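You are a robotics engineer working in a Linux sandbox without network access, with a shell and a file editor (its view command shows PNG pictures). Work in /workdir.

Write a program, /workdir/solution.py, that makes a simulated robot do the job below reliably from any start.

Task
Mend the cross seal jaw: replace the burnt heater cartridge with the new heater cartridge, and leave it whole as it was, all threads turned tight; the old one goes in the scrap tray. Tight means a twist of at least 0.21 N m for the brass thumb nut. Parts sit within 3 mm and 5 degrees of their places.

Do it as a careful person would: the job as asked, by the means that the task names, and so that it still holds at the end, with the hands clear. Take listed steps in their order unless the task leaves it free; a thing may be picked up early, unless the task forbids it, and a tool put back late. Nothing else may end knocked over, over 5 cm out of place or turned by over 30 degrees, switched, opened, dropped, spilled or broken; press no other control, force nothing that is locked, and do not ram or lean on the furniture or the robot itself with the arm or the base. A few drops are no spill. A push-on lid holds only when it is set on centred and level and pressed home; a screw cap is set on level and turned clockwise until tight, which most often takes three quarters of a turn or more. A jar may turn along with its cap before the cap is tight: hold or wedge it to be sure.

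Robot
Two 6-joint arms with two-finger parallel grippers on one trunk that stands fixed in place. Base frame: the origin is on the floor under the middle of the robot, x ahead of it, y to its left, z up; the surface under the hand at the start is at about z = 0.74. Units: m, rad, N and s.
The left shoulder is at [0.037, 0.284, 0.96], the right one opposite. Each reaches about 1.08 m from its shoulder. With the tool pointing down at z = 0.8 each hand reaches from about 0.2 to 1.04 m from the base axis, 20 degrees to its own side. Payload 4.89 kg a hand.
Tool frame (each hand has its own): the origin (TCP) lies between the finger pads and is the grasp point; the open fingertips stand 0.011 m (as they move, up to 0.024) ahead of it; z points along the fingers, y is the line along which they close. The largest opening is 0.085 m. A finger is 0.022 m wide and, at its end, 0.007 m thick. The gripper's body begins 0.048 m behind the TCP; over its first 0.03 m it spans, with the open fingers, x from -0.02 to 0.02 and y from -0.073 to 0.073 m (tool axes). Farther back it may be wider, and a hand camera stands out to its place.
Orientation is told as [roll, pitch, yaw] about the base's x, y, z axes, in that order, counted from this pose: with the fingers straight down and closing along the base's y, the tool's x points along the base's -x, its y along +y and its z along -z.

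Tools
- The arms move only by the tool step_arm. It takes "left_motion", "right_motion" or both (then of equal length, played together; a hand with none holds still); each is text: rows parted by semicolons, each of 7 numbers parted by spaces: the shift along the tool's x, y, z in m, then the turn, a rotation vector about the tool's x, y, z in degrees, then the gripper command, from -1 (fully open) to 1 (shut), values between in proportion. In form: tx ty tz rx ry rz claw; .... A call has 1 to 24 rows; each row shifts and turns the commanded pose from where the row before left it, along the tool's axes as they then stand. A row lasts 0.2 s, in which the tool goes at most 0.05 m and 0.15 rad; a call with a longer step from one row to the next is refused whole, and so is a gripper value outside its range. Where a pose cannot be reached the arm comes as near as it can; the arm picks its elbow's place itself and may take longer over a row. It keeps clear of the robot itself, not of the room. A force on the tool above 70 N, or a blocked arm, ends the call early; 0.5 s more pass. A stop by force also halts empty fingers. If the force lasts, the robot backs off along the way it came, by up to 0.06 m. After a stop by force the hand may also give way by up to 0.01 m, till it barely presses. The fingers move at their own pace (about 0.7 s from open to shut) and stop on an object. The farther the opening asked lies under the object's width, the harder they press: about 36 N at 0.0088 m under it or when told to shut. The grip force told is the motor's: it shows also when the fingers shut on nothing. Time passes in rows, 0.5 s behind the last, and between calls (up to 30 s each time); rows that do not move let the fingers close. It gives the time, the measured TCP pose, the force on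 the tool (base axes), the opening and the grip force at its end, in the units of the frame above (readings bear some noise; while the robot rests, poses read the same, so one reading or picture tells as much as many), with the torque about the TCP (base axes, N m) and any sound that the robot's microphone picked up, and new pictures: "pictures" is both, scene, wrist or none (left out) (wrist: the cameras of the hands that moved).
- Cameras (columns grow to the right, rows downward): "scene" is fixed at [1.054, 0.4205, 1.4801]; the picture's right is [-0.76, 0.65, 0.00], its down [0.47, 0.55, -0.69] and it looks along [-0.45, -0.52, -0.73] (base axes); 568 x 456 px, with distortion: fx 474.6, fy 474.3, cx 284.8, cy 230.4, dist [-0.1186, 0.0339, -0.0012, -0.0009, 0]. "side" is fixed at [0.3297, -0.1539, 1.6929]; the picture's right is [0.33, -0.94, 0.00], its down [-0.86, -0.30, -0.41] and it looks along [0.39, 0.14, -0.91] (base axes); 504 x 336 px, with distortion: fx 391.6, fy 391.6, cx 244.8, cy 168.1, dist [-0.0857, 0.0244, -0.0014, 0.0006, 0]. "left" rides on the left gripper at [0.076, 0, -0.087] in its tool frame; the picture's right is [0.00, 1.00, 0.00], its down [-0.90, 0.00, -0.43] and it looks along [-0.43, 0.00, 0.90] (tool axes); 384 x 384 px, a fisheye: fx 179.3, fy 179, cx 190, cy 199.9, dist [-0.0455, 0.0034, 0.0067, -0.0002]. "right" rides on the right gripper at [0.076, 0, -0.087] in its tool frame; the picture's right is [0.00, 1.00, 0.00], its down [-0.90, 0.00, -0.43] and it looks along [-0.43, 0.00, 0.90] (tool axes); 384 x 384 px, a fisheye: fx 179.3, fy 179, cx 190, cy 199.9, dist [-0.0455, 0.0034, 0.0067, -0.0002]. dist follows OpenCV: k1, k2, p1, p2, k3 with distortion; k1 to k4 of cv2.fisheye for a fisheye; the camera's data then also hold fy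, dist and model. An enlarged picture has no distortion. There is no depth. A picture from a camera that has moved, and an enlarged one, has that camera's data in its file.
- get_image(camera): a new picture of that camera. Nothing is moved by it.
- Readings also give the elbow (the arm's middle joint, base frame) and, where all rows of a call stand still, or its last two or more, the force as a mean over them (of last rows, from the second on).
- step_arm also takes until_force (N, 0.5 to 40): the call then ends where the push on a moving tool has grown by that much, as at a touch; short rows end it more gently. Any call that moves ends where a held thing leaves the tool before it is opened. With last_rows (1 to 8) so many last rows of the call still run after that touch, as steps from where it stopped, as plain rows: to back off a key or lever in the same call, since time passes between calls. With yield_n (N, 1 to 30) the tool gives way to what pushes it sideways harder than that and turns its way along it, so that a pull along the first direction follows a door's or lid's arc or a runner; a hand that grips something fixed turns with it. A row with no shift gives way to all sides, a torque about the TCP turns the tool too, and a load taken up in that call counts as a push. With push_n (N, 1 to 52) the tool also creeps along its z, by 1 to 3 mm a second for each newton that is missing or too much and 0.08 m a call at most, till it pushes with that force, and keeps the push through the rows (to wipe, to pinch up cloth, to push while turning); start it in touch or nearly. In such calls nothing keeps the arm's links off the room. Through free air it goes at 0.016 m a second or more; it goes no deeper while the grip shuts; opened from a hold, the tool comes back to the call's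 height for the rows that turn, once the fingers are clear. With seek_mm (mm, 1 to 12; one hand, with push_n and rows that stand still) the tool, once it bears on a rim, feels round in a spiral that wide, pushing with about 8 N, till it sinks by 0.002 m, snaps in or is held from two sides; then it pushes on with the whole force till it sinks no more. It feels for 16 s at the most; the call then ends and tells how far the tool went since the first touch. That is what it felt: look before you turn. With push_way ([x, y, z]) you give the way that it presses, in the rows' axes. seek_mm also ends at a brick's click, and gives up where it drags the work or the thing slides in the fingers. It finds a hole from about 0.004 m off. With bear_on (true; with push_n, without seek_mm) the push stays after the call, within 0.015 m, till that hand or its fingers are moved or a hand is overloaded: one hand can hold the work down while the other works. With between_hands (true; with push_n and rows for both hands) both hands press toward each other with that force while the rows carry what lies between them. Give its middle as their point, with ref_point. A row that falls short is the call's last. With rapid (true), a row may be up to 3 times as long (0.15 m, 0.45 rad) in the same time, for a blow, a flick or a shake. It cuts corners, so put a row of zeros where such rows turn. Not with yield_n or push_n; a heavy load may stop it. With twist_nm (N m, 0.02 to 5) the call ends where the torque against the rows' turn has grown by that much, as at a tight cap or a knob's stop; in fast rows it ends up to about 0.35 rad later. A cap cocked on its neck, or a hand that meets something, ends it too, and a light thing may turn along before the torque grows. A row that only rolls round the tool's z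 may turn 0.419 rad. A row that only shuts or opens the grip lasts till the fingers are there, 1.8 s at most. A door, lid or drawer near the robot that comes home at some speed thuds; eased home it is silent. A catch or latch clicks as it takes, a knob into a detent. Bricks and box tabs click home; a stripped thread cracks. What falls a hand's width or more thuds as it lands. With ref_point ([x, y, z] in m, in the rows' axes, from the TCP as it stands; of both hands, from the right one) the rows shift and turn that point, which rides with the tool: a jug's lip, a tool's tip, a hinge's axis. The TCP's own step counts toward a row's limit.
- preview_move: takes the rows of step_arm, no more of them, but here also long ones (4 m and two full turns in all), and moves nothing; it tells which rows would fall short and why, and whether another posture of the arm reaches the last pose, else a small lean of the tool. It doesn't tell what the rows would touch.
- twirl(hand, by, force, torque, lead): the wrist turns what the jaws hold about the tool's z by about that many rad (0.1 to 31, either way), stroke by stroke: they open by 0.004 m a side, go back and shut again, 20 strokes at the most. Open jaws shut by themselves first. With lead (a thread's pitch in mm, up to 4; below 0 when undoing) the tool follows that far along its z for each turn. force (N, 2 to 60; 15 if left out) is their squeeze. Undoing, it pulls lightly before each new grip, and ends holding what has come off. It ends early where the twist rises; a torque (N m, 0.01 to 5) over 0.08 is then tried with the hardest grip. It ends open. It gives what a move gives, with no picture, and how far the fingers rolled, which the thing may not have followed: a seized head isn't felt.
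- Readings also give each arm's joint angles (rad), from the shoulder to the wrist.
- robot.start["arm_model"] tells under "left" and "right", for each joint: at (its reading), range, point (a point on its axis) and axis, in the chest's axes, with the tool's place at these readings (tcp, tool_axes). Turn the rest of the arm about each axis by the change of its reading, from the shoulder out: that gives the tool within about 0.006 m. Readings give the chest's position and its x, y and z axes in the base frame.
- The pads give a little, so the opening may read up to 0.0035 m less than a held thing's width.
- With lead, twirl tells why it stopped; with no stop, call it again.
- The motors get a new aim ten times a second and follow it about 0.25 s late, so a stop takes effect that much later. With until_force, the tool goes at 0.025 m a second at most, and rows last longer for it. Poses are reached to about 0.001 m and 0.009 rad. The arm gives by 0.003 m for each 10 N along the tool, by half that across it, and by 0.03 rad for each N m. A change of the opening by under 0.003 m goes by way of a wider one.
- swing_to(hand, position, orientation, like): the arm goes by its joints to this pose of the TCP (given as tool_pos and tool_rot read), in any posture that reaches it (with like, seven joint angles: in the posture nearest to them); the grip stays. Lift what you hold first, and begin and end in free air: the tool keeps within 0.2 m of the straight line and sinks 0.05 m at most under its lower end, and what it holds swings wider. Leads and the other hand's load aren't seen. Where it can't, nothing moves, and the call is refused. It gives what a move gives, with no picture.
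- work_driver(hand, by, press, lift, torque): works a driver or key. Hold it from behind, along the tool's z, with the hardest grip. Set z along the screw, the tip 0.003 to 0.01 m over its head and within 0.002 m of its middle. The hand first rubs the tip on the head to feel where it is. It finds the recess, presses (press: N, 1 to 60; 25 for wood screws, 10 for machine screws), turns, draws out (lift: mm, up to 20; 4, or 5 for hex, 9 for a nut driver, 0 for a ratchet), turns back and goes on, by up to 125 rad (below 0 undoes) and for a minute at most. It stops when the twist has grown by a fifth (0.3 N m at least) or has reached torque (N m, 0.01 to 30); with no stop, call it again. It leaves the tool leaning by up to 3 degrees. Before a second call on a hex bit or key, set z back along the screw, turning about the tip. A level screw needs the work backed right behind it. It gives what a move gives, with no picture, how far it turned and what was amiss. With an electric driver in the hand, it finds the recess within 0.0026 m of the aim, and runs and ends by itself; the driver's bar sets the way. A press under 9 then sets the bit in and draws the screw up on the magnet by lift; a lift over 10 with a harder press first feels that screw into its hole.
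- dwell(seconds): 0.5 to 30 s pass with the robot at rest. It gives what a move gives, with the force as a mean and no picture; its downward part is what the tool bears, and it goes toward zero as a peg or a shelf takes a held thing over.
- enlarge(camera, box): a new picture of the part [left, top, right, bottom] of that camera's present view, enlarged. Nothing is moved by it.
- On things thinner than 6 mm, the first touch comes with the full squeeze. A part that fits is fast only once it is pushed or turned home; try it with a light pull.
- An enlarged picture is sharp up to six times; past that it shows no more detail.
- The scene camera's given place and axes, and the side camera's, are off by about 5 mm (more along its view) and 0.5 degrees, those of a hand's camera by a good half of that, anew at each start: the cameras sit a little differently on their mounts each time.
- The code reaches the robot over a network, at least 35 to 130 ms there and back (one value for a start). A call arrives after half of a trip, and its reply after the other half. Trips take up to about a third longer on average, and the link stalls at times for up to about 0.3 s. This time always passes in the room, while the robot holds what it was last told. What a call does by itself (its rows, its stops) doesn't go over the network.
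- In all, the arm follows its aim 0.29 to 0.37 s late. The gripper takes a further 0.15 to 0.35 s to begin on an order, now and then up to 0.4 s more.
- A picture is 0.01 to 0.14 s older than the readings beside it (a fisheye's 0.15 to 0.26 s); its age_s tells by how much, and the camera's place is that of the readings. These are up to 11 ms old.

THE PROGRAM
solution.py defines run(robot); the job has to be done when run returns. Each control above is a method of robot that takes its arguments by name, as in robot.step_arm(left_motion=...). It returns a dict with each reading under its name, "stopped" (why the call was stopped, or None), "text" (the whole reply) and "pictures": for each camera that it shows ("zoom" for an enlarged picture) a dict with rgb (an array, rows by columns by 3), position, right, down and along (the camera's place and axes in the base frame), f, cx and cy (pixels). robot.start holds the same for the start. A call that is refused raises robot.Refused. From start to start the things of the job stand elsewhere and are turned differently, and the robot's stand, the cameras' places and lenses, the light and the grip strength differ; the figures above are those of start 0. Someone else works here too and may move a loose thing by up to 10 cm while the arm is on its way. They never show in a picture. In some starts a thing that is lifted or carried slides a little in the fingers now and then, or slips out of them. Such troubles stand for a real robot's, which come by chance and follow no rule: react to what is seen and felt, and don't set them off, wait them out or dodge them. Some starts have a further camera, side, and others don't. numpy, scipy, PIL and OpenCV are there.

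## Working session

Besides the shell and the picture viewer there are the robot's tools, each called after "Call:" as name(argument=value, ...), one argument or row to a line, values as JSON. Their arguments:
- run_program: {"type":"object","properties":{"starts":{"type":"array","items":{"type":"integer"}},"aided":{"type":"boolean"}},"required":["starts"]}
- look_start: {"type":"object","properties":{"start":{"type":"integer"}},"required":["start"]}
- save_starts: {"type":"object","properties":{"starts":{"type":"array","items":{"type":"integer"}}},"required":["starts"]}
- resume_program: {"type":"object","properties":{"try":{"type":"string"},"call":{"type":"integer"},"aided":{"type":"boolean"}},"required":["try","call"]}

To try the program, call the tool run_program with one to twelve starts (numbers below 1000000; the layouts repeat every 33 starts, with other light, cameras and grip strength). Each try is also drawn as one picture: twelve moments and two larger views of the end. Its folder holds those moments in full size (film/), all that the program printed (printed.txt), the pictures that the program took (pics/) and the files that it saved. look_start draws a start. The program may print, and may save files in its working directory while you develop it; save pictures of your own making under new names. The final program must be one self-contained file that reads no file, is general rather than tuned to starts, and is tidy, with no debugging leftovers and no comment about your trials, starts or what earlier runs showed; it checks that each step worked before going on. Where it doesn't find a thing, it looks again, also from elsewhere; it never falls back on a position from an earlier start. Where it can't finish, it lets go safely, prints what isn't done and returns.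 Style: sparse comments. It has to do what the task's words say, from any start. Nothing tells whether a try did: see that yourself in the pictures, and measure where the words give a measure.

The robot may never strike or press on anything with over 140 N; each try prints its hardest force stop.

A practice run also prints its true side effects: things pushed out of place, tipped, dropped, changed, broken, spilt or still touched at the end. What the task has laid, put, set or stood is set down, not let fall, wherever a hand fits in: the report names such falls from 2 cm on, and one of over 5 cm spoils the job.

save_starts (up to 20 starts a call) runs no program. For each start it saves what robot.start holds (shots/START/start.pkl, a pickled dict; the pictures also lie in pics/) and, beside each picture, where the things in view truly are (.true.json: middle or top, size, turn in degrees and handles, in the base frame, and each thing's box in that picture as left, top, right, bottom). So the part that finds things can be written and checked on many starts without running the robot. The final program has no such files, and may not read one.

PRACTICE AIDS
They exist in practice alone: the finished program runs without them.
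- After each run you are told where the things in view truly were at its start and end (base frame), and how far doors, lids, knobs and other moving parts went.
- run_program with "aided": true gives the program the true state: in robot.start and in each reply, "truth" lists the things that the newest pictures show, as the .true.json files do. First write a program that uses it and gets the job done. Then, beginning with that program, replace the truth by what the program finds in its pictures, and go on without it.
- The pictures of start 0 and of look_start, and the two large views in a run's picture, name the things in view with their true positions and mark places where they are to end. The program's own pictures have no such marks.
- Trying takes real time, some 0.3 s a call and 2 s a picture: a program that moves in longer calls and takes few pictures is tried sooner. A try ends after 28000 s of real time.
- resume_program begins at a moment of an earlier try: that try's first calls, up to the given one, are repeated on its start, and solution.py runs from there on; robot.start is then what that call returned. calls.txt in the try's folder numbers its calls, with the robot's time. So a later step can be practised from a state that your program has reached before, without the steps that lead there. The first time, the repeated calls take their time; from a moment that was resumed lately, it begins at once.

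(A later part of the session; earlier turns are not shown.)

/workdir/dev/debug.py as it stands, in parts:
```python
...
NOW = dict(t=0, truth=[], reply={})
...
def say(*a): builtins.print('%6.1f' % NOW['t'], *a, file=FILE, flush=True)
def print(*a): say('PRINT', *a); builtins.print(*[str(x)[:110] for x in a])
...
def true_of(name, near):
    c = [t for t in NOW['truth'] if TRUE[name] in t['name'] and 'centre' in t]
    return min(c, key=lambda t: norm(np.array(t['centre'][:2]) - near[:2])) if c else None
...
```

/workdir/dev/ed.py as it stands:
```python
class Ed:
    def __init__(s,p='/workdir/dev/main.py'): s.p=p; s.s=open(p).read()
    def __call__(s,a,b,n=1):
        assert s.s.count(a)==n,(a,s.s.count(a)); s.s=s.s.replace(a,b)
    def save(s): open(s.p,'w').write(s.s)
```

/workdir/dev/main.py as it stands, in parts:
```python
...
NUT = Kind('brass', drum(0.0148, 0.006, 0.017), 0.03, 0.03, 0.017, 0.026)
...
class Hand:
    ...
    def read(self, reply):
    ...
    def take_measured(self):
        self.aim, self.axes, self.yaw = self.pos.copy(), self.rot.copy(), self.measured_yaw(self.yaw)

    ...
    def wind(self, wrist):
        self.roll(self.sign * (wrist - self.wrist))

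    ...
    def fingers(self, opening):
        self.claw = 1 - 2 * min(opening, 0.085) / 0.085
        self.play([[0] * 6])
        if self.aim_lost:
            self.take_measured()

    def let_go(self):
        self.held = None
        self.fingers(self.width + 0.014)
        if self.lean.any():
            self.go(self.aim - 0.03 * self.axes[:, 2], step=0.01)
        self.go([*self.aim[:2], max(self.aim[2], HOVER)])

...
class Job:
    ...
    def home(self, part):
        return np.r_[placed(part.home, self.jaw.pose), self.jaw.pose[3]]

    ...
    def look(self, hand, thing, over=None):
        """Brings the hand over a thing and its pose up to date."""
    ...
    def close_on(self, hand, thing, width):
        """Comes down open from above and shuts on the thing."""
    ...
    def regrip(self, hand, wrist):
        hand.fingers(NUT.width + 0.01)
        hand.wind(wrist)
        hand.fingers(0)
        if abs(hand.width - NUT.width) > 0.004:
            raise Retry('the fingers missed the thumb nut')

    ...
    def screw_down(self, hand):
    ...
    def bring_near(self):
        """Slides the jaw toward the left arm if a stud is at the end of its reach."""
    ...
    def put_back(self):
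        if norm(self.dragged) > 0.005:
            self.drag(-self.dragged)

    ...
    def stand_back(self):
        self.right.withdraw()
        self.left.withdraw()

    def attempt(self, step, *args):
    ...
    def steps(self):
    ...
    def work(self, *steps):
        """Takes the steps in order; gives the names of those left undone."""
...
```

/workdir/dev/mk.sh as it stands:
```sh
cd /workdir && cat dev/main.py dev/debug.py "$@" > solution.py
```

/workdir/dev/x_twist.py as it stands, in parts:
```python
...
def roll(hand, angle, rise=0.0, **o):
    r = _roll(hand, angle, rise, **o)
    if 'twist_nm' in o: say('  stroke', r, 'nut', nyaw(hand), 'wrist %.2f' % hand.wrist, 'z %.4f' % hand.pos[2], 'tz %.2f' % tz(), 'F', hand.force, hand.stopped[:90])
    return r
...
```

Call:
run_program(
  starts=[2031,2006,2028],
  aided=true,
)

```text
start 2031: the program ran to its end; ended at 905 s after 538 calls; force stops 0; side effects: none; picture: runs/045_start2031/film.png
truly, at the start (base frame, m): spare jaw block middle [0.705, 0.037, 0.78], turned -127.0 degrees; new heater cartridge middle [0.772, 0.215, 0.746], turned 7.0 degrees; ribbed crimp bar middle [0.705, 0.037, 0.784], turned -127.0 degrees; ceramic bush middle [0.746, 0.092, 0.798], turned -127.0 degrees; ceramic bush middle [0.665, -0.017, 0.798], turned -127.0 degrees; brass thumb nut middle [0.746, 0.092, 0.814], turned -127.0 degrees; brass thumb nut middle [0.665, -0.017, 0.814], turned -127.0 degrees; scrap tray top [0.745, -0.25, 0.744], turned -90.0 degrees; scrap tray middle [0.745, -0.25, 0.756], turned -90.0 degrees; jaw leaflet middle [1.004, -0.06, 0.873], turned -91.0 degrees
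truly, at the end (base frame, m): spare jaw block middle [0.705, 0.038, 0.78], turned -127.0 degrees; new heater cartridge middle [0.704, 0.037, 0.779], turned 53.0 degrees; ribbed crimp bar middle [0.705, 0.037, 0.784], turned -127.0 degrees; ceramic bush middle [0.746, 0.092, 0.798], turned -127.0 degrees; ceramic bush middle [0.665, -0.017, 0.798], turned -127.0 degrees; brass thumb nut middle [0.746, 0.092, 0.814], turned 58.0 degrees; brass thumb nut middle [0.664, -0.017, 0.814], turned 60.0 degrees; burnt heater cartridge middle [0.748, -0.254, 0.75], turned -90.0 degrees; scrap tray top [0.745, -0.25, 0.744], turned -90.0 degrees; scrap tray middle [0.745, -0.25, 0.756], turned -90.0 degrees
nut yaw 61.0 -> 60.0 twist 0.29 4
nut yaw 62.0 -> 58.0 twist 0.28 16

start 2006: the program ran to its end; ended at 1020 s after 583 calls; force stops 0; side effects: none; picture: runs/045_start2006/film.png
truly, at the start (base frame, m): spare jaw block middle [0.887, 0.198, 0.78], turned -160.0 degrees; new heater cartridge middle [0.85, 0.357, 0.746], turned -159.0 degrees; ribbed crimp bar middle [0.887, 0.198, 0.784], turned -160.0 degrees; ceramic bush middle [0.951, 0.222, 0.798], turned -160.0 degrees; ceramic bush middle [0.823, 0.175, 0.798], turned -160.0 degrees; brass thumb nut middle [0.951, 0.222, 0.814], turned -160.0 degrees; brass thumb nut middle [0.823, 0.175, 0.814], turned -160.0 degrees; scrap tray top [0.895, -0.2, 0.744], turned -90.0 degrees
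truly, at the end (base frame, m): spare jaw block middle [0.88, 0.202, 0.78], turned -160.0 degrees; new heater cartridge middle [0.879, 0.202, 0.779], turned -160.0 degrees; ribbed crimp bar middle [0.88, 0.202, 0.784], turned -160.0 degrees; ceramic bush middle [0.943, 0.225, 0.798], turned -160.0 degrees; ceramic bush middle [0.816, 0.179, 0.798], turned 178.0 degrees; brass thumb nut middle [0.944, 0.225, 0.814], turned 30.0 degrees; brass thumb nut middle [0.816, 0.179, 0.814], turned 22.0 degrees; burnt heater cartridge middle [0.896, -0.2, 0.75], turned 89.0 degrees; scrap tray top [0.895, -0.2, 0.744], turned -90.0 degrees
nut yaw 23.0 -> 22.0 twist 0.23 30
nut yaw 30.0 -> 30.0 twist 0.23 30

start 2028: the program ran to its end; ended at 862 s after 508 calls; force stops 0; side effects: none; picture: runs/045_start2028/film.png
truly, at the start (base frame, m): spare jaw block middle [0.823, 0.143, 0.78], turned -90.0 degrees; new heater cartridge middle [0.937, 0.217, 0.746], turned -101.0 degrees; ribbed crimp bar middle [0.823, 0.143, 0.784], turned -90.0 degrees; ceramic bush middle [0.823, 0.211, 0.798], turned -90.0 degrees; ceramic bush middle [0.823, 0.075, 0.798], turned -90.0 degrees; brass thumb nut middle [0.823, 0.211, 0.814], turned -90.0 degrees; brass thumb nut middle [0.823, 0.075, 0.814], turned -90.0 degrees; scrap tray top [0.895, -0.2, 0.744], turned -90.0 degrees; scrap tray middle [0.895, -0.2, 0.756], turned -90.0 degrees
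truly, at the end (base frame, m): spare jaw block middle [0.823, 0.143, 0.78], turned -90.0 degrees; new heater cartridge middle [0.823, 0.142, 0.779], turned -91.0 degrees; ribbed crimp bar middle [0.823, 0.143, 0.784], turned -90.0 degrees; ceramic bush middle [0.824, 0.211, 0.798], turned -90.0 degrees; ceramic bush middle [0.823, 0.075, 0.798], turned -90.0 degrees; brass thumb nut middle [0.823, 0.211, 0.814], turned 99.0 degrees; brass thumb nut middle [0.823, 0.075, 0.814], turned 96.0 degrees; burnt heater cartridge middle [0.892, -0.198, 0.75], turned 90.0 degrees; scrap tray top [0.895, -0.2, 0.744], turned -90.0 degrees
nut yaw 98.0 -> 96.0 twist 0.39 9
nut yaw 100.0 -> 99.0 twist 0.29 5
```

```bash
cd /workdir; for s in 2031 2006 2028; do echo == $s; grep -h "stroke\|TWIRL\|TEST" runs/045_start$s/log.txt | sed 's/  */ /g; s/\.0)/)/g' | cut -c1-1000 | awk '/stroke True/{next}1'; done; grep stroke runs/045_start2031/log.txt | cut -c1-120
```

```text
== 2031
 685.9 stroke False nut 65.0 wrist 0.28 z 0.8290 tz -0.15 F [-0.8 -1. 0. ] stopped in row 10 (left hand): the torque grew by the amount asked; the commanded pose is 
 702.2 TWIRL nut 61.0 t: 702.2 | left_tool_pos: [0.6647, -0.017, 0.8302] | left_tool_rot: [0.0, 0.0, -0.23] | left_ft_force: [0.2, -0.7, -0.3] | left_mean force: [-0.03, 0.23, -0.14] | left_torque: [0.01, -0.03, -0.03] | left_width: 0.044 | left_grip_force: 0.0 | left_joint angles: [0.445, 0.764, 0.0, 1.326, 2.091, 1.571, 0.215] | left_elbow: [0.3227, 0.285, 1.2697] | right_tool_pos: [0.4796, -0.361, 1.0483] | right_tool_rot: [-0.003, -0.002, 0.002] | right_ft_force: [-0.7, -0.3, 0.6] | right_mean force: [-0.02, 0.1, -0.13] | right_torque: [-0.02, 0.02, 0.0] | right_width: 0.085 | right_grip_force: 0.1 | right_joint angles: [-0.18, -0.19, 0.0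, 1.984, 1.796, 1.574, -0.182] | right_elbow: [-0.0183, -0.401, 1.3779] | chest position: [0.0001, 0.0002, 0.9599] | chest axes: [[1.0, 0.0, 0.0], [0.0, 1.0, 0.0], [0.0, 0.0, 1.0]] | fingers rolled: 0.122 | strokes: 2 | stopped: the twist at the wrist rose to the torque a
 811.6 stroke False nut 70.0 wrist 0.18 z 0.8302 tz -0.18 F [1.9 0.6 0.6] stopped in row 10 (left hand): the torque grew by the amount asked; the commanded pose is 
 828.4 TWIRL nut 62.0 t: 828.4 | left_tool_pos: [0.747, 0.0918, 0.8303] | left_tool_rot: [0.0, 0.0, -0.221] | left_ft_force: [0.2, 0.6, 0.6] | left_mean force: [-0.05, -0.14, 0.13] | left_torque: [0.01, 0.03, -0.04] | left_width: 0.0447 | left_grip_force: 0.2 | left_joint angles: [0.269, 0.796, 0.0, 1.265, 2.063, 1.571, 0.047] | left_elbow: [0.3501, 0.3314, 1.2571] | right_tool_pos: [0.4796, -0.361, 1.0483] | right_tool_rot: [-0.003, -0.002, 0.002] | right_ft_force: [0.3, -0.5, -0.6] | right_mean force: [0.18, 0.15, 0.01] | right_torque: [0.03, -0.01, -0.03] | right_width: 0.085 | right_grip_force: 0.0 | right_joint angles: [-0.18, -0.19, 0.0, 1.984, 1.796, 1.574, -0.182] | right_elbow: [-0.0183, -0.401, 1.3779] | chest position: [0.0001, 0.0002, 0.9599] | chest axes: [[1.0, 0.0, 0.0], [0.0, 1.0, 0.0], [0.0, 0.0, 1.0]] | fingers rolled: 0.122 | strokes: 2 | stopped: the twist at the wrist rose to the torque a
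 861.3 TEST 61.0 61.0 w 0.0303 [(0.04, 61), (0.11, 61), (0.15, 60), (0.29, 60)]
 898.5 TEST 62.0 62.0 w 0.0292 [(0.14, 62), (0.13, 62), (0.24, 61), (-0.02, 61), (0.05, 61), (0.03, 60), (0.21, 60), (0.03, 60), (0.07, 60), (-0.04, 60), (0.14, 59), (0.17, 59), (0.13, 59), (0.1, 58), (0.0, 58), (0.28, 58)]
== 2006
 722.4 stroke False nut 24.0 wrist 0.31 z 0.8305 tz -0.34 F [ 1.1 1.4 -0.2] stopped in row 10 (left hand): the torque grew by the amount asked; the commanded pose is 
 738.7 TWIRL nut 23.0 t: 738.7 | left_tool_pos: [0.8006, 0.1883, 0.8305] | left_tool_rot: [0.002, 0.009, 0.162] | left_ft_force: [0.0, -0.6, -0.4] | left_mean force: [-0.01, -0.01, -0.09] | left_torque: [-0.04, -0.03, -0.04] | left_width: 0.044 | left_grip_force: 0.1 | left_joint angles: [0.129, 0.833, 0.0, 1.194, 2.019, 1.571, 0.291] | left_elbow: [0.3714, 0.3712, 1.2461] | right_tool_pos: [0.4784, -0.3608, 1.049] | right_tool_rot: [0.0, -0.002, -0.007] | right_ft_force: [-0.7, 1.0, 0.1] | right_mean force: [-0.04, -0.06, -0.07] | right_torque: [-0.01, -0.01, 0.0] | right_width: 0.0852 | right_grip_force: 0.0 | right_joint angles: [-0.182, -0.194, 0.0, 1.986, 1.794, 1.571, -0.176] | right_elbow: [-0.0169, -0.3948, 1.3806] | chest position: [0.0002, 0.0001, 0.96] | chest axes: [[1.0, 0.0, 0.0], [0.0, 1.0, 0.0], [0.0, 0.0, 1.0]] | fingers rolled: 0.122 | strokes: 2 | stopped: the twist at the wrist rose to the
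 854.1 stroke False nut 32.0 wrist 0.34 z 0.8302 tz -0.40 F [-0.2 -0.4 0.4] stopped in row 10 (left hand): the torque grew by the amount asked; the commanded pose is 
 871.1 TWIRL nut 30.0 t: 871.1 | left_tool_pos: [0.9289, 0.2351, 0.8303] | left_tool_rot: [0.0, 0.002, 0.252] | left_ft_force: [0.1, -0.8, -0.4] | left_mean force: [-0.07, 0.15, 0.03] | left_torque: [-0.01, 0.0, -0.02] | left_width: 0.0439 | left_grip_force: 0.1 | left_joint angles: [0.058, 1.166, 0.0, 0.545, 1.709, 1.571, 0.311] | left_elbow: [0.4491, 0.3903, 1.1281] | right_tool_pos: [0.4784, -0.3607, 1.049] | right_tool_rot: [0.0, -0.002, -0.007] | right_ft_force: [0.1, 0.0, 0.1] | right_mean force: [0.03, 0.04, -0.05] | right_torque: [0.02, -0.04, 0.0] | right_width: 0.0852 | right_grip_force: 0.0 | right_joint angles: [-0.182, -0.194, 0.0, 1.986, 1.794, 1.571, -0.176] | right_elbow: [-0.0169, -0.3948, 1.3806] | chest position: [0.0002, 0.0001, 0.96] | chest axes: [[1.0, 0.0, 0.0], [0.0, 1.0, 0.0], [0.0, 0.0, 1.0]] | fingers rolled: 0.122 | strokes: 2 | stopped: the twist at the wrist rose to the torque a
 935.4 TEST 23.0 23.0 w 0.029 [(0.01, 23), (0.1, 23), (0.01, 23), (0.14, 22), (0.08, 22), (0.03, 22), (-0.08, 22), (0.11, 22), (0.09, 22), (-0.07, 22), (0.02, 22), (0.04, 22), (0.04, 22), (0.01, 22), (-0.04, 22), (-0.02, 22), (0.01, 22), (0.05, 22), (-0.16, 22), (-0.04, 22), (0.04, 22), (-0.23, 22), (0.02, 22), (0.05, 22), (-0.16, 22), (-0.06, 22), (-0.13, 22), (0.02, 22), (-0.15, 22), (0.0, 22)]
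 992.8 TEST 30.0 30.0 w 0.0294 [(-0.07, 30), (0.21, 30), (0.15, 30), (-0.01, 30), (-0.08, 30), (0.06, 30), (0.01, 30), (0.11, 30), (-0.06, 30), (0.03, 30), (0.06, 30), (0.06, 30), (0.08, 30), (0.01, 30), (-0.15, 30), (0.0, 30), (-0.18, 30), (-0.06, 30), (-0.21, 30), (0.06, 30), (-0.17, 30), (-0.11, 30), (0.0, 30), (-0.23, 30), (-0.16, 30), (-0.03, 30), (-0.23, 30), (0.1, 30), (0.05, 30), (0.07, 30)]
== 2028
 651.5 stroke False nut 116.0 wrist 0.46 z 0.8296 tz -0.09 F [-3.8 -0.1 2.1] stopped in row 9 (left hand): the torque grew by the amount asked; the commanded pose is n
 667.5 TWIRL nut 98.0 t: 667.5 | left_tool_pos: [0.8236, 0.0752, 0.8295] | left_tool_rot: [-0.003, 0.0, -0.119] | left_ft_force: [-0.6, 0.7, 0.7] | left_mean force: [0.09, 0.1, -0.23] | left_torque: [0.03, -0.01, -0.01] | left_width: 0.0437 | left_grip_force: 0.1 | left_joint angles: [0.262, 0.986, 0.0, 0.904, 1.89, 1.567, 0.143] | left_elbow: [0.3996, 0.32, 1.1971] | right_tool_pos: [0.482, -0.361, 1.0497] | right_tool_rot: [-0.002, -0.004, 0.002] | right_ft_force: [-0.6, -0.8, -0.9] | right_mean force: [-0.06, 0.11, -0.11] | right_torque: [0.0, -0.01, -0.02] | right_width: 0.0852 | right_grip_force: 0.1 | right_joint angles: [-0.18, -0.187, 0.0, 1.979, 1.796, 1.571, -0.182] | right_elbow: [-0.0169, -0.3989, 1.3806] | chest position: [-0.0002, -0.0001, 0.9598] | chest axes: [[1.0, 0.0, 0.0], [0.0, 1.0, 0.0], [0.0, 0.0, 1.0]] | fingers rolled: 0.157 | strokes: 2 | stopped: the twist at the wrist rose to the t
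 775.6 stroke False nut 119.0 wrist 0.43 z 0.8291 tz -0.14 F [ 0. -0.4 -0.6] stopped in row 9 (left hand): the torque grew by the amount asked; the commanded pose is n
 791.7 TWIRL nut 100.0 t: 791.7 | left_tool_pos: [0.8229, 0.2114, 0.8293] | left_tool_rot: [0.0, -0.004, -0.085] | left_ft_force: [-0.4, -0.4, 0.7] | left_mean force: [-0.01, -0.04, 0.26] | left_torque: [-0.01, 0.02, 0.02] | left_width: 0.0438 | left_grip_force: 0.1 | left_joint angles: [0.098, 0.864, 0.0, 1.141, 2.009, 1.571, 0.012] | left_elbow: [0.3831, 0.3821, 1.2363] | right_tool_pos: [0.482, -0.3609, 1.0497] | right_tool_rot: [-0.002, -0.004, 0.002] | right_ft_force: [-0.8, 0.5, -0.7] | right_mean force: [0.04, 0.03, -0.05] | right_torque: [-0.01, 0.01, -0.02] | right_width: 0.0852 | right_grip_force: 0.1 | right_joint angles: [-0.18, -0.187, 0.0, 1.979, 1.796, 1.571, -0.182] | right_elbow: [-0.0156, -0.3987, 1.3766] | chest position: [-0.0002, -0.0001, 0.9598] | chest axes: [[1.0, 0.0, 0.0], [0.0, 1.0, 0.0], [0.0, 0.0, 1.0]] | fingers rolled: 0.157 | strokes: 2 | stopped: the twist at the wrist rose to 
 831.5 TEST 98.0 98.0 w 0.0299 [(0.18, 98), (0.19, 98), (0.11, 97), (0.1, 97), (0.21, 97), (0.23, 97), (0.2, 97), (0.12, 96), (0.39, 96)]
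 855.6 TEST 100.0 100.0 w 0.0288 [(0.23, 100), (0.14, 100), (0.19, 100), (0.16, 100), (0.29, 99)]
 633.0   stroke True nut 125.0 wrist -2.96 z 0.8349 tz 0.04 F [ 2.5 -2.8 -0.2] 
 644.3   stroke True nut 147.0 wrist -2.95 z 0.8331 tz 0.02 F [3.6 1.2 0.2] 
 654.8   stroke True nut 169.0 wrist -2.95 z 0.8331 tz 0.00 F [-0.5  0.5  2.8] 
 665.7   stroke True nut -169.0 wrist -2.95 z 0.8308 tz 0.02 F [ 0.9 -0.8  0.4] 
 676.5   stroke True nut -148.0 wrist -2.95 z 0.8299 tz 0.03 F [ 1.4 -2.   0. ] 
 685.9   stroke False nut 65.0 wrist 0.28 z 0.8290 tz -0.15 F [-0.8 -1.   0. ] stopped in row 10 (left hand): the torque
 702.2   TWIRL nut 61.0 t: 702.2 | left_tool_pos: [0.6647, -0.017, 0.8302] | left_tool_rot: [0.0, 0.0, -0.23] | left_ft_
 759.0   stroke True nut 127.0 wrist -2.96 z 0.8351 tz 0.01 F [-2.4  2.   0.7] 
 769.5   stroke True nut 150.0 wrist -2.95 z 0.8346 tz 0.02 F [3.1 0.9 1.1] 
 780.0   stroke True nut 172.0 wrist -2.95 z 0.8329 tz 0.04 F [ 0.7 -1.4  0.5] 
 791.2   stroke True nut -167.0 wrist -2.96 z 0.8317 tz 0.01 F [-2.   2.5  0. ] 
 802.3   stroke True nut -143.0 wrist -2.95 z 0.8312 tz 0.05 F [-2.3 -0.5  0.2] 
 811.6   stroke False nut 70.0 wrist 0.18 z 0.8302 tz -0.18 F [1.9 0.6 0.6] stopped in row 10 (left hand): the torque gr
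 828.4   TWIRL nut 62.0 t: 828.4 | left_tool_pos: [0.747, 0.0918, 0.8303] | left_tool_rot: [0.0, 0.0, -0.221] | left_ft_
```

```bash
cd /workdir; ls runs | cut -c1-3 | uniq | tr '\n' ' '; echo; grep -l -i "twirl" runs/0[01]*/solution.py | cut -d/ -f2 | tr '\n' ' '; echo; grep -h -i "torque a\|twist at\|crack" runs/00*/printed.txt runs/01[0-2]*/printed.txt | cut -c1-260 | head -30; grep -h TWIRL runs/045_start2031/log.txt | head -1 | rev | cut -c1-200 | rev
```

```text
003 004 005 006 007 008 009 010 011 012 013 014 015 016 017 018 019 020 021 022 023 024 025 026 027 028 029 030 031 032 033 034 035 036 037 038 039 040 041 042 043 044 045 
004_start0 005_start0 017_start0 018_start0 019_start0 bash: rev: command not found
bash: rev: command not found
```

```bash
cd /workdir; for r in 004 005 017 018 019; do echo == $r; grep -n -i "twirl" runs/${r}_start0/solution.py | cut -c1-220; grep -i "roll\|twi\|torque" runs/${r}_start0/printed.txt | cut -c1-250 | tail -12; done
```

```text
== 004
67:    o=robot.twirl(hand='left',by=-6.28,force=30,torque=0.5,lead=-1.25); print(o['text']); print(o.keys())
69:    o=robot.twirl(hand='left',by=-31,force=30,torque=0.5,lead=-1.25); print(o['text'])
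left_torque: [-0.01, -0.04, 0.0]
right_torque: [0.0, 0.04, -0.02]
fingers rolled: -6.283
dict_keys(['stopped', 'text', 't', 'left_tool_pos', 'left_tool_rot', 'left_ft_force', 'left_mean force', 'left_torque', 'left_width', 'left_grip_force', 'left_joint angles', 'left_elbow', 'right_tool_pos', 'right_tool_rot', 'right_ft_force', 'right_m
left_torque: [0.0, -0.01, 0.01]
right_torque: [-0.02, 0.0, 0.01]
fingers rolled: -12.915
== 005
60:        o=robot.twirl(hand='left',by=-31,force=30,lead=-1.25); brief(o); print(time.time()-t)
{'stopped': None, 't': 173.8, 'left_tool_pos': [0.5922, 0.0394, 0.8451], 'left_tool_rot': [-0.012, -0.007, 2.178], 'left_ft_force': [-0.3, 0.8, -0.2], 'left_mean force': [-0.07, 0.09, -0.04], 'left_torque': [-0.01, 0.0, 0.0], 'left_width': 0.0452, 'l
{'stopped': None, 't': 251.1, 'left_tool_pos': [0.5918, 0.0397, 0.8493], 'left_tool_rot': [0.007, -0.013, 0.375], 'left_ft_force': [0.0, 0.0, -0.3], 'left_mean force': [-0.12, 0.03, 0.04], 'left_torque': [-0.01, -0.02, 0.03], 'left_width': 0.0457, 'l
{'stopped': 'the grip shut on nothing', 't': 315.6, 'left_tool_pos': [0.591, 0.0383, 0.8544], 'left_tool_rot': [0.014, 0.005, -0.879], 'left_ft_force': [0.4, -0.3, -0.8], 'left_mean force': [-0.33, -0.29, 0.75], 'left_torque': [0.01, -0.01, 0.02], 'l
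== 017
110:    o=robot.twirl(hand='left',by=-1.0,force=40,torque=0.35,lead=1.25); a.read(o); lg(a,'twirl'); print(o['text'].split('chest axes')[1][60:700], o['stopped'])
tw0.15 z 0.8340 q7 0.51 F [-0.9, 1.9, 0.2] Tz -0.11 w 0.0303 in row 4 (left hand): the torque grew by t 151.5  [-164.0, 38.0]
tw0.20 z 0.8340 q7 0.49 F [-1.0, -1.3, 0.0] Tz -0.17 w 0.0296 in row 3 (left hand): the torque grew by t 161.1  [-164.0, 35.0]
tw0.25 z 0.8340 q7 0.49 F [-0.2, 1.0, 1.0] Tz -0.07 w 0.0298 in row 3 (left hand): the torque grew by t 171.0  [-164.0, 31.0]
tw0.30 z 0.8339 q7 0.51 F [-0.5, -0.4, 0.2] Tz -0.26 w 0.0291 in row 3 (left hand): the torque grew by t 180.7  [-164.0, 28.0]
tw0.35 z 0.8339 q7 0.49 F [0.1, 0.1, 0.1] Tz -0.21 w 0.0288 in row 3 (left hand): the torque grew by t 190.1  [-164.0, 27.0]
tw0.40 z 0.8339 q7 0.46 F [-1.0, 1.5, 1.1] Tz -0.06 w 0.0293 in row 5 (left hand): the torque grew by t 200.0  [-164.0, 25.0]
twirl z 0.8340 q7 1.56 F [0.2, -0.0, -0.0] Tz -0.02 w 0.0444  217.2  [-164.0, 83.0]
s rolled: -0.995
== 018
105:    o=robot.twirl(hand='left',by=1.0,force=40,torque=0.3,lead=1.25); a.read(o); lg(a,'twirl'); print(o['text'].split('chest axes')[1][40:700], o['stopped']); a.p=a.pos.copy(); a.R=a.rot.copy()
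twirl z 0.8339 q7 0.29 F [0.1, 0.0, -0.0] Tz 0.02 w 0.0446 t at the wrist rose to the torque asked fo 164.9  [-164.0, 25.0]
fingers rolled: 0.14
stopped: the twist at the wrist rose to the torque asked for the twist at the wrist rose to the torque asked for
tw0.30 z 0.8339 q7 0.46 F [-0.1, 0.8, 0.2] Tz -0.25 w 0.0287 in row 5 (left hand): the torque grew by t 170.8  [-164.0, 25.0]
tw0.50 z 0.8339 q7 0.36 F [-0.3, 1.8, 0.0] Tz -0.15 w 0.0294 in row 8 (left hand): the torque grew by t 177.9  [-164.0, 21.0]
undo z 0.8335 q7 0.59 F [0.2, -0.4, 1.2] Tz 0.38 w 0.0299 in row 3 (left hand): the torque grew by t 212.0  [-164.0, 14.0]
fast z 0.8335 q7 1.14 F [0.0, -1.0, 0.1] Tz -0.22 w 0.0289 in row 6 (left hand): the torque grew by t 215.4  [-164.0, 33.0]
== 019
678:            hand.read(self.robot.twirl(hand=hand.side, by=2.0, force=40, torque=TWIST, lead=PITCH * 1000))
```

```bash
cd /workdir; sed -n 90,125p runs/018_start0/solution.py | cut -c1-220; cut -c1-200 runs/018_start0/printed.txt | tail -24; sed -n 98,112p runs/017_start0/solution.py | cut -c1-200;  cut -c1-160 runs/017_start0/printed.txt | tail -18 | head -10
```

```text
    o=robot.enlarge(camera=a.side,box=box); keep(a,tag,o,'zoom'); DATA[-1]['box']=box
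    return o
def thing(o,n):
    return [t for t in o['truth'] if n in t['name'] and 'centre' in t]
def reach(p,rmax=0.89):
    p=np.array(p,float); d=p[:2]-[0.06,0.42]; r=np.linalg.norm(d); lim=np.hypot(np.sqrt(0.80**2-(p[2]+0.242-0.96)**2)+0.1,0.134)
    if r>lim: p[:2]=[0.06,0.42]+d*lim/r
    return p
def lg(a,tag):
    print(tag,'z %.4f q7 %.2f'%(a.pos[2],a.q[6]),'F',a.force.round(1).tolist(),'Tz',a.torque[2],'w',a.width,(a.stopped or '')[8:50],a.o['t'],[a.o[k] for k in a.o if 'sound' in k] or '',[ (t['yaw']) for t in a.o.get('trut

def run(robot):
    a=Hand(robot,'left',1.0); B=(0.7232,0.0772)
    lg(a,'start')
    a.play(a.still(1,claw(0.04)))
    o=robot.twirl(hand='left',by=1.0,force=40,torque=0.3,lead=1.25); a.read(o); lg(a,'twirl'); print(o['text'].split('chest axes')[1][40:700], o['stopped']); a.p=a.pos.copy(); a.R=a.rot.copy()
    a.grip=claw(0.04)
    for tw in (0.3,0.5,0.7,0.9,1.2):
        a.play(a.still(1,claw(0.04))); a.roll(0.56-a.q[6]); a.play(a.still(1,1)); lg(a,'grip')
        a.roll(-0.6,step=0.03,twist_nm=tw); lg(a,'tw%.2f'%tw)
    a.play(a.still(1,claw(0.04))); a.roll(0.56-a.q[6]); a.play(a.still(1,1))
    a.roll(1.5,step=0.03,twist_nm=0.21); lg(a,'undo')
    a.roll(2.5-a.q[6]); lg(a,'undo')
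    a.roll(-5,twist_nm=0.15); lg(a,'fast')
start z 0.8340 q7 0.58 F [0.2, -0.1, 0.1] Tz -0.03 w 0.0303  149.8  [-164.0, 43.0]
twirl z 0.8339 q7 0.29 F [0.1, 0.0, -0.0] Tz 0.02 w 0.0446 t at the wrist rose to the torque asked fo 164.9  [-164.0, 25.0]
0, 0.0, 1.0]]
fingers rolled: 0.14
strokes: 2
stopped: the twist at the wrist rose to the torque asked for the twist at the wrist rose to the torque asked for
grip z 0.8340 q7 0.56 F [0.2, 0.1, 0.3] Tz 0.02 w 0.0293  169.2  [-164.0, 25.0]
tw0.30 z 0.8339 q7 0.46 F [-0.1, 0.8, 0.2] Tz -0.25 w 0.0287 in row 5 (left hand): the torque grew by t 170.8  [-164.0, 25.0]
grip z 0.8339 q7 0.56 F [0.2, -0.6, 0.1] Tz -0.08 w 0.0297  174.4  [-164.0, 25.0]
tw0.50 z 0.8339 q7 0.36 F [-0.3, 1.8, 0.0] Tz -0.15 w 0.0294 in row 8 (left hand): the torque grew by t 177.9  [-164.0, 21.0]
grip z 0.8331 q7 0.56 F [0.1, 0.1, 0.2] Tz 0.01 w 0.0295  181.8  [-164.0, 21.0]
tw0.70 z 0.8318 q7 -0.03 F [0.0, -1.5, -3.2] Tz 0.25 w 0.0295  188.5  [-164.0, 15.0]
grip z 0.8340 q7 0.56 F [-0.1, 0.4, 0.2] Tz -0.02 w 0.0299  192.6  [-164.0, 15.0]
tw0.90 z 0.8339 q7 -0.03 F [0.6, -2.9, 0.5] Tz 0.24 w 0.0299  198.1  [-164.0, 14.0]
grip z 0.8351 q7 0.56 F [0.3, -1.1, 0.4] Tz 0.02 w 0.03  202.0  [-164.0, 14.0]
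tw1.20 z 0.8343 q7 -0.03 F [-1.2, 0.3, 2.3] Tz 0.27 w 0.03  207.1  [-164.0, 13.0]
undo z 0.8335 q7 0.59 F [0.2, -0.4, 1.2] Tz 0.38 w 0.0299 in row 3 (left hand): the torque grew by t 212.0  [-164.0, 14.0]
undo z 0.8338 q7 2.49 F [3.5, -2.4, 0.0] Tz -0.03 w 0.0291  213.8  [-164.0, 109.0]
fast z 0.8335 q7 1.14 F [0.0, -1.0, 0.1] Tz -0.22 w 0.0289 in row 6 (left hand): the torque grew by t 215.4  [-164.0, 33.0]
def lg(a,tag):
    print(tag,'z %.4f q7 %.2f'%(a.pos[2],a.q[6]),'F',a.force.round(1).tolist(),'Tz',a.torque[2],'w',a.width,(a.stopped or '')[8:50],a.o['t'],[a.o[k] for k in a.o if 'sound' in k] or '',[ (t['yaw']) fo
def run(robot):
    a=Hand(robot,'left',1.0); B=(0.7232,0.0772)
    lg(a,'start')
    for tw in (0.15,0.2,0.25,0.3,0.35,0.4):
        a.roll(-0.6,step=0.03,twist_nm=tw); lg(a,'tw%.2f'%tw)
        T=[]
        for i in range(4): a.read(robot.dwell(seconds=0.5)); T.append(a.torque[2])
        print(T)
        a.play(a.still(1,claw(0.04))); a.roll(0.56-a.q[6]); a.play(a.still(1,1))
    a.play(a.still(1,claw(0.04)))
    o=robot.twirl(hand='left',by=-1.0,force=40,torque=0.35,lead=1.25); a.read(o); lg(a,'twirl'); print(o['text'].split('chest axes')[1][60:700], o['stopped'])
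start z 0.8340 q7 0.58 F [0.2, -0.1, 0.1] Tz -0.03 w 0.0303  149.8  [-164.0, 43.0]
tw0.15 z 0.8340 q7 0.51 F [-0.9, 1.9, 0.2] Tz -0.11 w 0.0303 in row 4 (left hand): the torque grew by t 151.5  [-164.0, 38.0]
[np.float64(-0.03), np.float64(-0.06), np.float64(0.06), np.float64(0.01)]
tw0.20 z 0.8340 q7 0.49 F [-1.0, -1.3, 0.0] Tz -0.17 w 0.0296 in row 3 (left hand): the torque grew by t 161.1  [-164.0, 35.0]
[np.float64(-0.13), np.float64(-0.05), np.float64(0.11), np.float64(0.08)]
tw0.25 z 0.8340 q7 0.49 F [-0.2, 1.0, 1.0] Tz -0.07 w 0.0298 in row 3 (left hand): the torque grew by t 171.0  [-164.0, 31.0]
[np.float64(0.07), np.float64(-0.01), np.float64(0.09), np.float64(0.16)]
tw0.30 z 0.8339 q7 0.51 F [-0.5, -0.4, 0.2] Tz -0.26 w 0.0291 in row 3 (left hand): the torque grew by t 180.7  [-164.0, 28.0]
[np.float64(-0.1), np.float64(-0.02), np.float64(-0.01), np.float64(0.03)]
tw0.35 z 0.8339 q7 0.49 F [0.1, 0.1, 0.1] Tz -0.21 w 0.0288 in row 3 (left hand): the torque grew by t 190.1  [-164.0, 27.0]
```

```bash
cd /workdir; cat > dev/x_twist2.py <<'EOF'

def nyaw(h):
    t = true_of('thumb nut', h.pos); return t and t['yaw']
def _run(robot):
    global TWIST
    job = Job(robot); h = job.left
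    job.attempt(job.find_tray); job.attempt(job.survey); job.bring_near()
    rng = np.random.default_rng(int(job.jaw.pose[0] * 1e6))
    for k, nut in enumerate(job.nuts):
        job.look(h, job.jaw, nut.home); nut.pose = job.home(nut); y0 = nyaw(h); j0 = true_of('jaw', h.pos)['yaw']
        h.wind(0); job.close_on(h, nut, NUT.width); out = []
        for TWIST in ((0.21, 0.35, 0.35, 0.35, 0.45, 0.45, 0.55, 0.8), (0.28, 0.35, 0.35, 0.35, 0.45, 0.45, 0.55, 0.55))[k]:
            job.regrip(h, -1.5); h.roll(rng.uniform(1.2, 3.0))
            try: job.screw_down(h); ok = ''
            except Retry: ok = '!'
            j = true_of('jaw', h.pos)['yaw']
            out.append('%.2f:%d%s' % (TWIST, (y0 - nyaw(h) + j - j0 + 180) % 360 - 180, ok))
            say('  ', out[-1], 'jaw', j - j0, h.stopped, NOW['reply'].get('fingers rolled'), NOW['reply'].get('strokes'))
        print(' '.join(out), 'jaw', j - j0); h.let_go()
    job.put_back(); job.stand_back()
EOF
sh dev/mk.sh dev/x_twist2.py; python3 -c "import solution"
```

```text
(no output)
```

Call:
run_program(
  starts=[2031,2006,2028,2001,2016,2022],
  aided=true,
)

```text
start 2031: the program ran to its end; ended at 842 s after 285 calls; force stops 0; side effects: none; picture: runs/046_start2031/film.png
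truly, at the start (base frame, m): spare jaw block middle [0.705, 0.037, 0.78], turned -127.0 degrees; new heater cartridge middle [0.772, 0.215, 0.746], turned 7.0 degrees; ribbed crimp bar middle [0.705, 0.037, 0.784], turned -127.0 degrees; ceramic bush middle [0.746, 0.092, 0.798], turned -127.0 degrees; ceramic bush middle [0.665, -0.017, 0.798], turned -127.0 degrees; brass thumb nut middle [0.746, 0.092, 0.814], turned -127.0 degrees; brass thumb nut middle [0.665, -0.017, 0.814], turned -127.0 degrees; scrap tray top [0.745, -0.25, 0.744], turned -90.0 degrees; scrap tray middle [0.745, -0.25, 0.756], turned -90.0 degrees; jaw leaflet middle [1.004, -0.06, 0.873], turned -91.0 degrees
truly, at the end (base frame, m): spare jaw block middle [0.705, 0.038, 0.78], turned -127.0 degrees; new heater cartridge middle [0.772, 0.215, 0.746], turned 7.0 degrees; ribbed crimp bar middle [0.705, 0.038, 0.784], turned -127.0 degrees; ceramic bush middle [0.746, 0.092, 0.798], turned -127.0 degrees; ceramic bush middle [0.664, -0.017, 0.798], turned -127.0 degrees; brass thumb nut middle [0.746, 0.092, 0.814], turned -153.0 degrees; brass thumb nut middle [0.664, -0.017, 0.814], turned -156.0 degrees; scrap tray top [0.745, -0.25, 0.744], turned -90.0 degrees; scrap tray middle [0.745, -0.25, 0.756], turned -90.0 degrees
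0.21:20 0.35:25 0.35:19 0.35:21 0.45:25 0.45:25 0.55:29! 0.80:29! jaw 0.0
0.28:14 0.35:19 0.35:19 0.35:25 0.45:27 0.45:28 0.55:30! 0.55:26 jaw 0.0

start 2006: the program ran to its end; ended at 838 s after 303 calls; force stops 0; side effects: none; picture: runs/046_start2006/film.png
truly, at the start (base frame, m): spare jaw block middle [0.887, 0.198, 0.78], turned -160.0 degrees; new heater cartridge middle [0.85, 0.357, 0.746], turned -159.0 degrees; ribbed crimp bar middle [0.887, 0.198, 0.784], turned -160.0 degrees; ceramic bush middle [0.951, 0.222, 0.798], turned -160.0 degrees; ceramic bush middle [0.823, 0.175, 0.798], turned -160.0 degrees; brass thumb nut middle [0.951, 0.222, 0.814], turned -160.0 degrees; brass thumb nut middle [0.823, 0.175, 0.814], turned -160.0 degrees; scrap tray top [0.895, -0.2, 0.744], turned -90.0 degrees
truly, at the end (base frame, m): spare jaw block middle [0.882, 0.202, 0.78], turned -160.0 degrees; new heater cartridge middle [0.85, 0.357, 0.746], turned -159.0 degrees; ribbed crimp bar middle [0.882, 0.202, 0.784], turned -160.0 degrees; ceramic bush middle [0.946, 0.225, 0.798], turned -161.0 degrees; ceramic bush middle [0.817, 0.179, 0.798], turned -161.0 degrees; brass thumb nut middle [0.946, 0.225, 0.814], turned 172.0 degrees; brass thumb nut middle [0.817, 0.179, 0.814], turned 169.0 degrees; scrap tray top [0.895, -0.2, 0.744], turned -90.0 degrees
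0.21:14 0.35:24 0.35:15 0.35:23 0.45:26 0.45:23 0.55:32! 0.80:31! jaw 0.0
0.28:20 0.35:17 0.35:21 0.35:19 0.45:27 0.45:28 0.55:33! 0.55:28 jaw 0.0

start 2028: the program ran to its end; ended at 819 s after 284 calls; force stops 0; side effects: none; picture: runs/046_start2028/film.png
truly, at the start (base frame, m): spare jaw block middle [0.823, 0.143, 0.78], turned -90.0 degrees; new heater cartridge middle [0.937, 0.217, 0.746], turned -101.0 degrees; ribbed crimp bar middle [0.823, 0.143, 0.784], turned -90.0 degrees; ceramic bush middle [0.823, 0.211, 0.798], turned -90.0 degrees; ceramic bush middle [0.823, 0.075, 0.798], turned -90.0 degrees; brass thumb nut middle [0.823, 0.211, 0.814], turned -90.0 degrees; brass thumb nut middle [0.823, 0.075, 0.814], turned -90.0 degrees; scrap tray top [0.895, -0.2, 0.744], turned -90.0 degrees; scrap tray middle [0.895, -0.2, 0.756], turned -90.0 degrees
truly, at the end (base frame, m): spare jaw block middle [0.823, 0.143, 0.78], turned -90.0 degrees; new heater cartridge middle [0.937, 0.217, 0.746], turned -101.0 degrees; ribbed crimp bar middle [0.823, 0.143, 0.784], turned -90.0 degrees; ceramic bush middle [0.823, 0.211, 0.798], turned -90.0 degrees; ceramic bush middle [0.823, 0.075, 0.798], turned -90.0 degrees; brass thumb nut middle [0.823, 0.211, 0.814], turned -123.0 degrees; brass thumb nut middle [0.823, 0.075, 0.814], turned -119.0 degrees; scrap tray top [0.895, -0.2, 0.744], turned -90.0 degrees
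0.21:10 0.35:17 0.35:18 0.35:19 0.45:24 0.45:25 0.55:29! 0.80:29! jaw 0.0
0.28:14 0.35:27 0.35:26 0.35:26 0.45:27 0.45:27 0.55:31! 0.55:33 jaw 0.0

start 2001: the program ran to its end; ended at 743 s after 281 calls; force stops 0; side effects: none; picture: runs/046_start2001/film.png
truly, at the start (base frame, m): spare jaw block middle [0.664, 0.045, 0.78], turned -51.0 degrees; new heater cartridge middle [0.911, 0.105, 0.746], turned 137.0 degrees; ribbed crimp bar middle [0.664, 0.045, 0.784], turned -51.0 degrees; ceramic bush middle [0.621, 0.098, 0.798], turned -51.0 degrees; ceramic bush middle [0.707, -0.007, 0.798], turned -51.0 degrees; brass thumb nut middle [0.621, 0.098, 0.814], turned -51.0 degrees; brass thumb nut middle [0.707, -0.007, 0.814], turned -51.0 degrees; scrap tray top [0.845, -0.2, 0.744], turned -90.0 degrees
truly, at the end (base frame, m): spare jaw block middle [0.664, 0.045, 0.78], turned -51.0 degrees; new heater cartridge middle [0.911, 0.105, 0.746], turned 137.0 degrees; ribbed crimp bar middle [0.664, 0.045, 0.784], turned -51.0 degrees; ceramic bush middle [0.621, 0.098, 0.798], turned -51.0 degrees; ceramic bush middle [0.707, -0.007, 0.798], turned -51.0 degrees; brass thumb nut middle [0.621, 0.098, 0.814], turned -79.0 degrees; brass thumb nut middle [0.707, -0.007, 0.814], turned -80.0 degrees; scrap tray top [0.845, -0.2, 0.744], turned -90.0 degrees
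0.21:19 0.35:20 0.35:19 0.35:21 0.45:25 0.45:23 0.55:27 0.80:28! jaw 0.0
0.28:21 0.35:23 0.35:23 0.35:14 0.45:25 0.45:26 0.55:29! 0.55:29! jaw 0.0

start 2016: the program ran to its end; ended at 722 s after 269 calls; force stops 0; side effects: none; picture: runs/046_start2016/film.png
truly, at the start (base frame, m): spare jaw block middle [0.673, 0.019, 0.78], turned -133.0 degrees; new heater cartridge middle [0.582, 0.231, 0.746], turned -167.0 degrees; ribbed crimp bar middle [0.673, 0.019, 0.784], turned -133.0 degrees; ceramic bush middle [0.719, 0.069, 0.798], turned -133.0 degrees; ceramic bush middle [0.627, -0.031, 0.798], turned -133.0 degrees; brass thumb nut middle [0.719, 0.069, 0.814], turned -133.0 degrees; brass thumb nut middle [0.627, -0.031, 0.814], turned -133.0 degrees; scrap tray top [0.795, -0.25, 0.744], turned -90.0 degrees; scrap tray middle [0.795, -0.25, 0.756], turned -90.0 degrees
truly, at the end (base frame, m): spare jaw block middle [0.672, 0.019, 0.78], turned -133.0 degrees; new heater cartridge middle [0.582, 0.231, 0.746], turned -167.0 degrees; ribbed crimp bar middle [0.672, 0.019, 0.784], turned -133.0 degrees; ceramic bush middle [0.718, 0.069, 0.798], turned -133.0 degrees; ceramic bush middle [0.626, -0.031, 0.798], turned -133.0 degrees; brass thumb nut middle [0.718, 0.069, 0.814], turned -160.0 degrees; brass thumb nut middle [0.626, -0.031, 0.814], turned -161.0 degrees; scrap tray top [0.795, -0.25, 0.744], turned -90.0 degrees; scrap tray middle [0.795, -0.25, 0.756], turned -90.0 degrees
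0.21:16 0.35:17 0.35:17 0.35:20 0.45:25 0.45:26 0.55:28! 0.80:28! jaw 0.0
0.28:14 0.35:24 0.35:24 0.35:20 0.45:24 0.45:25 0.55:25 0.55:27 jaw 0.0

start 2022: the program ran to its end; ended at 784 s after 285 calls; force stops 0; side effects: none; picture: runs/046_start2022/film.png
truly, at the start (base frame, m): spare jaw block middle [0.808, 0.164, 0.78], turned -76.0 degrees; new heater cartridge middle [0.87, 0.401, 0.746], turned -29.0 degrees; ribbed crimp bar middle [0.808, 0.164, 0.784], turned -76.0 degrees; ceramic bush middle [0.791, 0.23, 0.798], turned -76.0 degrees; ceramic bush middle [0.824, 0.098, 0.798], turned -76.0 degrees; brass thumb nut middle [0.791, 0.23, 0.814], turned -76.0 degrees; brass thumb nut middle [0.824, 0.098, 0.814], turned -76.0 degrees; scrap tray top [0.845, -0.2, 0.744], turned -90.0 degrees; scrap tray middle [0.845, -0.2, 0.756], turned -90.0 degrees
truly, at the end (base frame, m): spare jaw block middle [0.808, 0.164, 0.78], turned -76.0 degrees; new heater cartridge middle [0.87, 0.401, 0.746], turned -29.0 degrees; ribbed crimp bar middle [0.808, 0.164, 0.784], turned -76.0 degrees; ceramic bush middle [0.791, 0.23, 0.798], turned -76.0 degrees; ceramic bush middle [0.824, 0.098, 0.798], turned -76.0 degrees; brass thumb nut middle [0.791, 0.23, 0.814], turned -105.0 degrees; brass thumb nut middle [0.824, 0.098, 0.814], turned -106.0 degrees; scrap tray top [0.845, -0.2, 0.744], turned -90.0 degrees
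0.21:11 0.35:20 0.35:25 0.35:20 0.45:25 0.45:25 0.55:29! 0.80:29! jaw 0.0
0.28:23 0.35:23 0.35:23 0.35:14 0.45:26 0.45:27 0.55:26 0.55:30! jaw 0.0
```

```bash
cd /workdir; grep -h "SOUND" runs/046_*/log.txt | head; cd dev; cp main.py main_v6.py; cat > /tmp/e.py <<'EOF'
from ed import Ed
rep=Ed()
rep("TWIST = 0.35\n","TWISTS = (0.45, 0.45, 0.45, 0.35)  # N m; the last is for fingers that slip on the nut\n")
rep("""        for _ in range(4):
            hand.fingers(NUT.width + 0.01)
            hand.wind(0.5)
""","""        for twist in TWISTS:
            hand.fingers(NUT.width + 0.01)
            hand.wind(0.5)
""")
rep("torque=TWIST,","torque=twist,")
rep.save()
EOF
PYTHONPATH=.:$PYTHONPATH python3 /tmp/e.py; diff main_v6.py main.py; cat > x_twist3.py <<'EOF'

def nyaw(h):
    t = true_of('thumb nut', h.pos); return t and t['yaw']
def _run(robot):
    job = Job(robot); h = job.left
    print('undone', job.work(*list(job.steps())[:-1]))
    for nut in job.nuts:
        job.look(h, job.jaw, nut.home); nut.pose = job.home(nut); y0 = nyaw(h)
        h.wind(0.5); job.close_on(h, nut, NUT.width); h.fingers(NUT.width + 0.01)
        for _ in range(2):
            h.wind(0.5); h.read(robot.twirl(hand='left', by=2.0, force=40, torque=0.8, lead=1.25)); h.yaw += h.wrist - 0.5; h.take_measured()
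        print('turns on by', (y0 - nyaw(h) + 180) % 360 - 180, 'deg till the fingers slip'); h.let_go()
    job.put_back(); job.stand_back()
EOF
cd ..; sh dev/mk.sh dev/x_twist3.py; python3 -c "import solution"
```

```text
27c27
< TWIST = 0.35
---
> TWISTS = (0.45, 0.45, 0.45, 0.35)  # N m; the last is for fingers that slip on the nut
994c994
<         for _ in range(4):
---
>         for twist in TWISTS:
997c997
<             hand.read(self.robot.twirl(hand=hand.side, by=2.0, force=40, torque=TWIST, lead=PITCH * 1000))
---
>             hand.read(self.robot.twirl(hand=hand.side, by=2.0, force=40, torque=twist, lead=PITCH * 1000))
```

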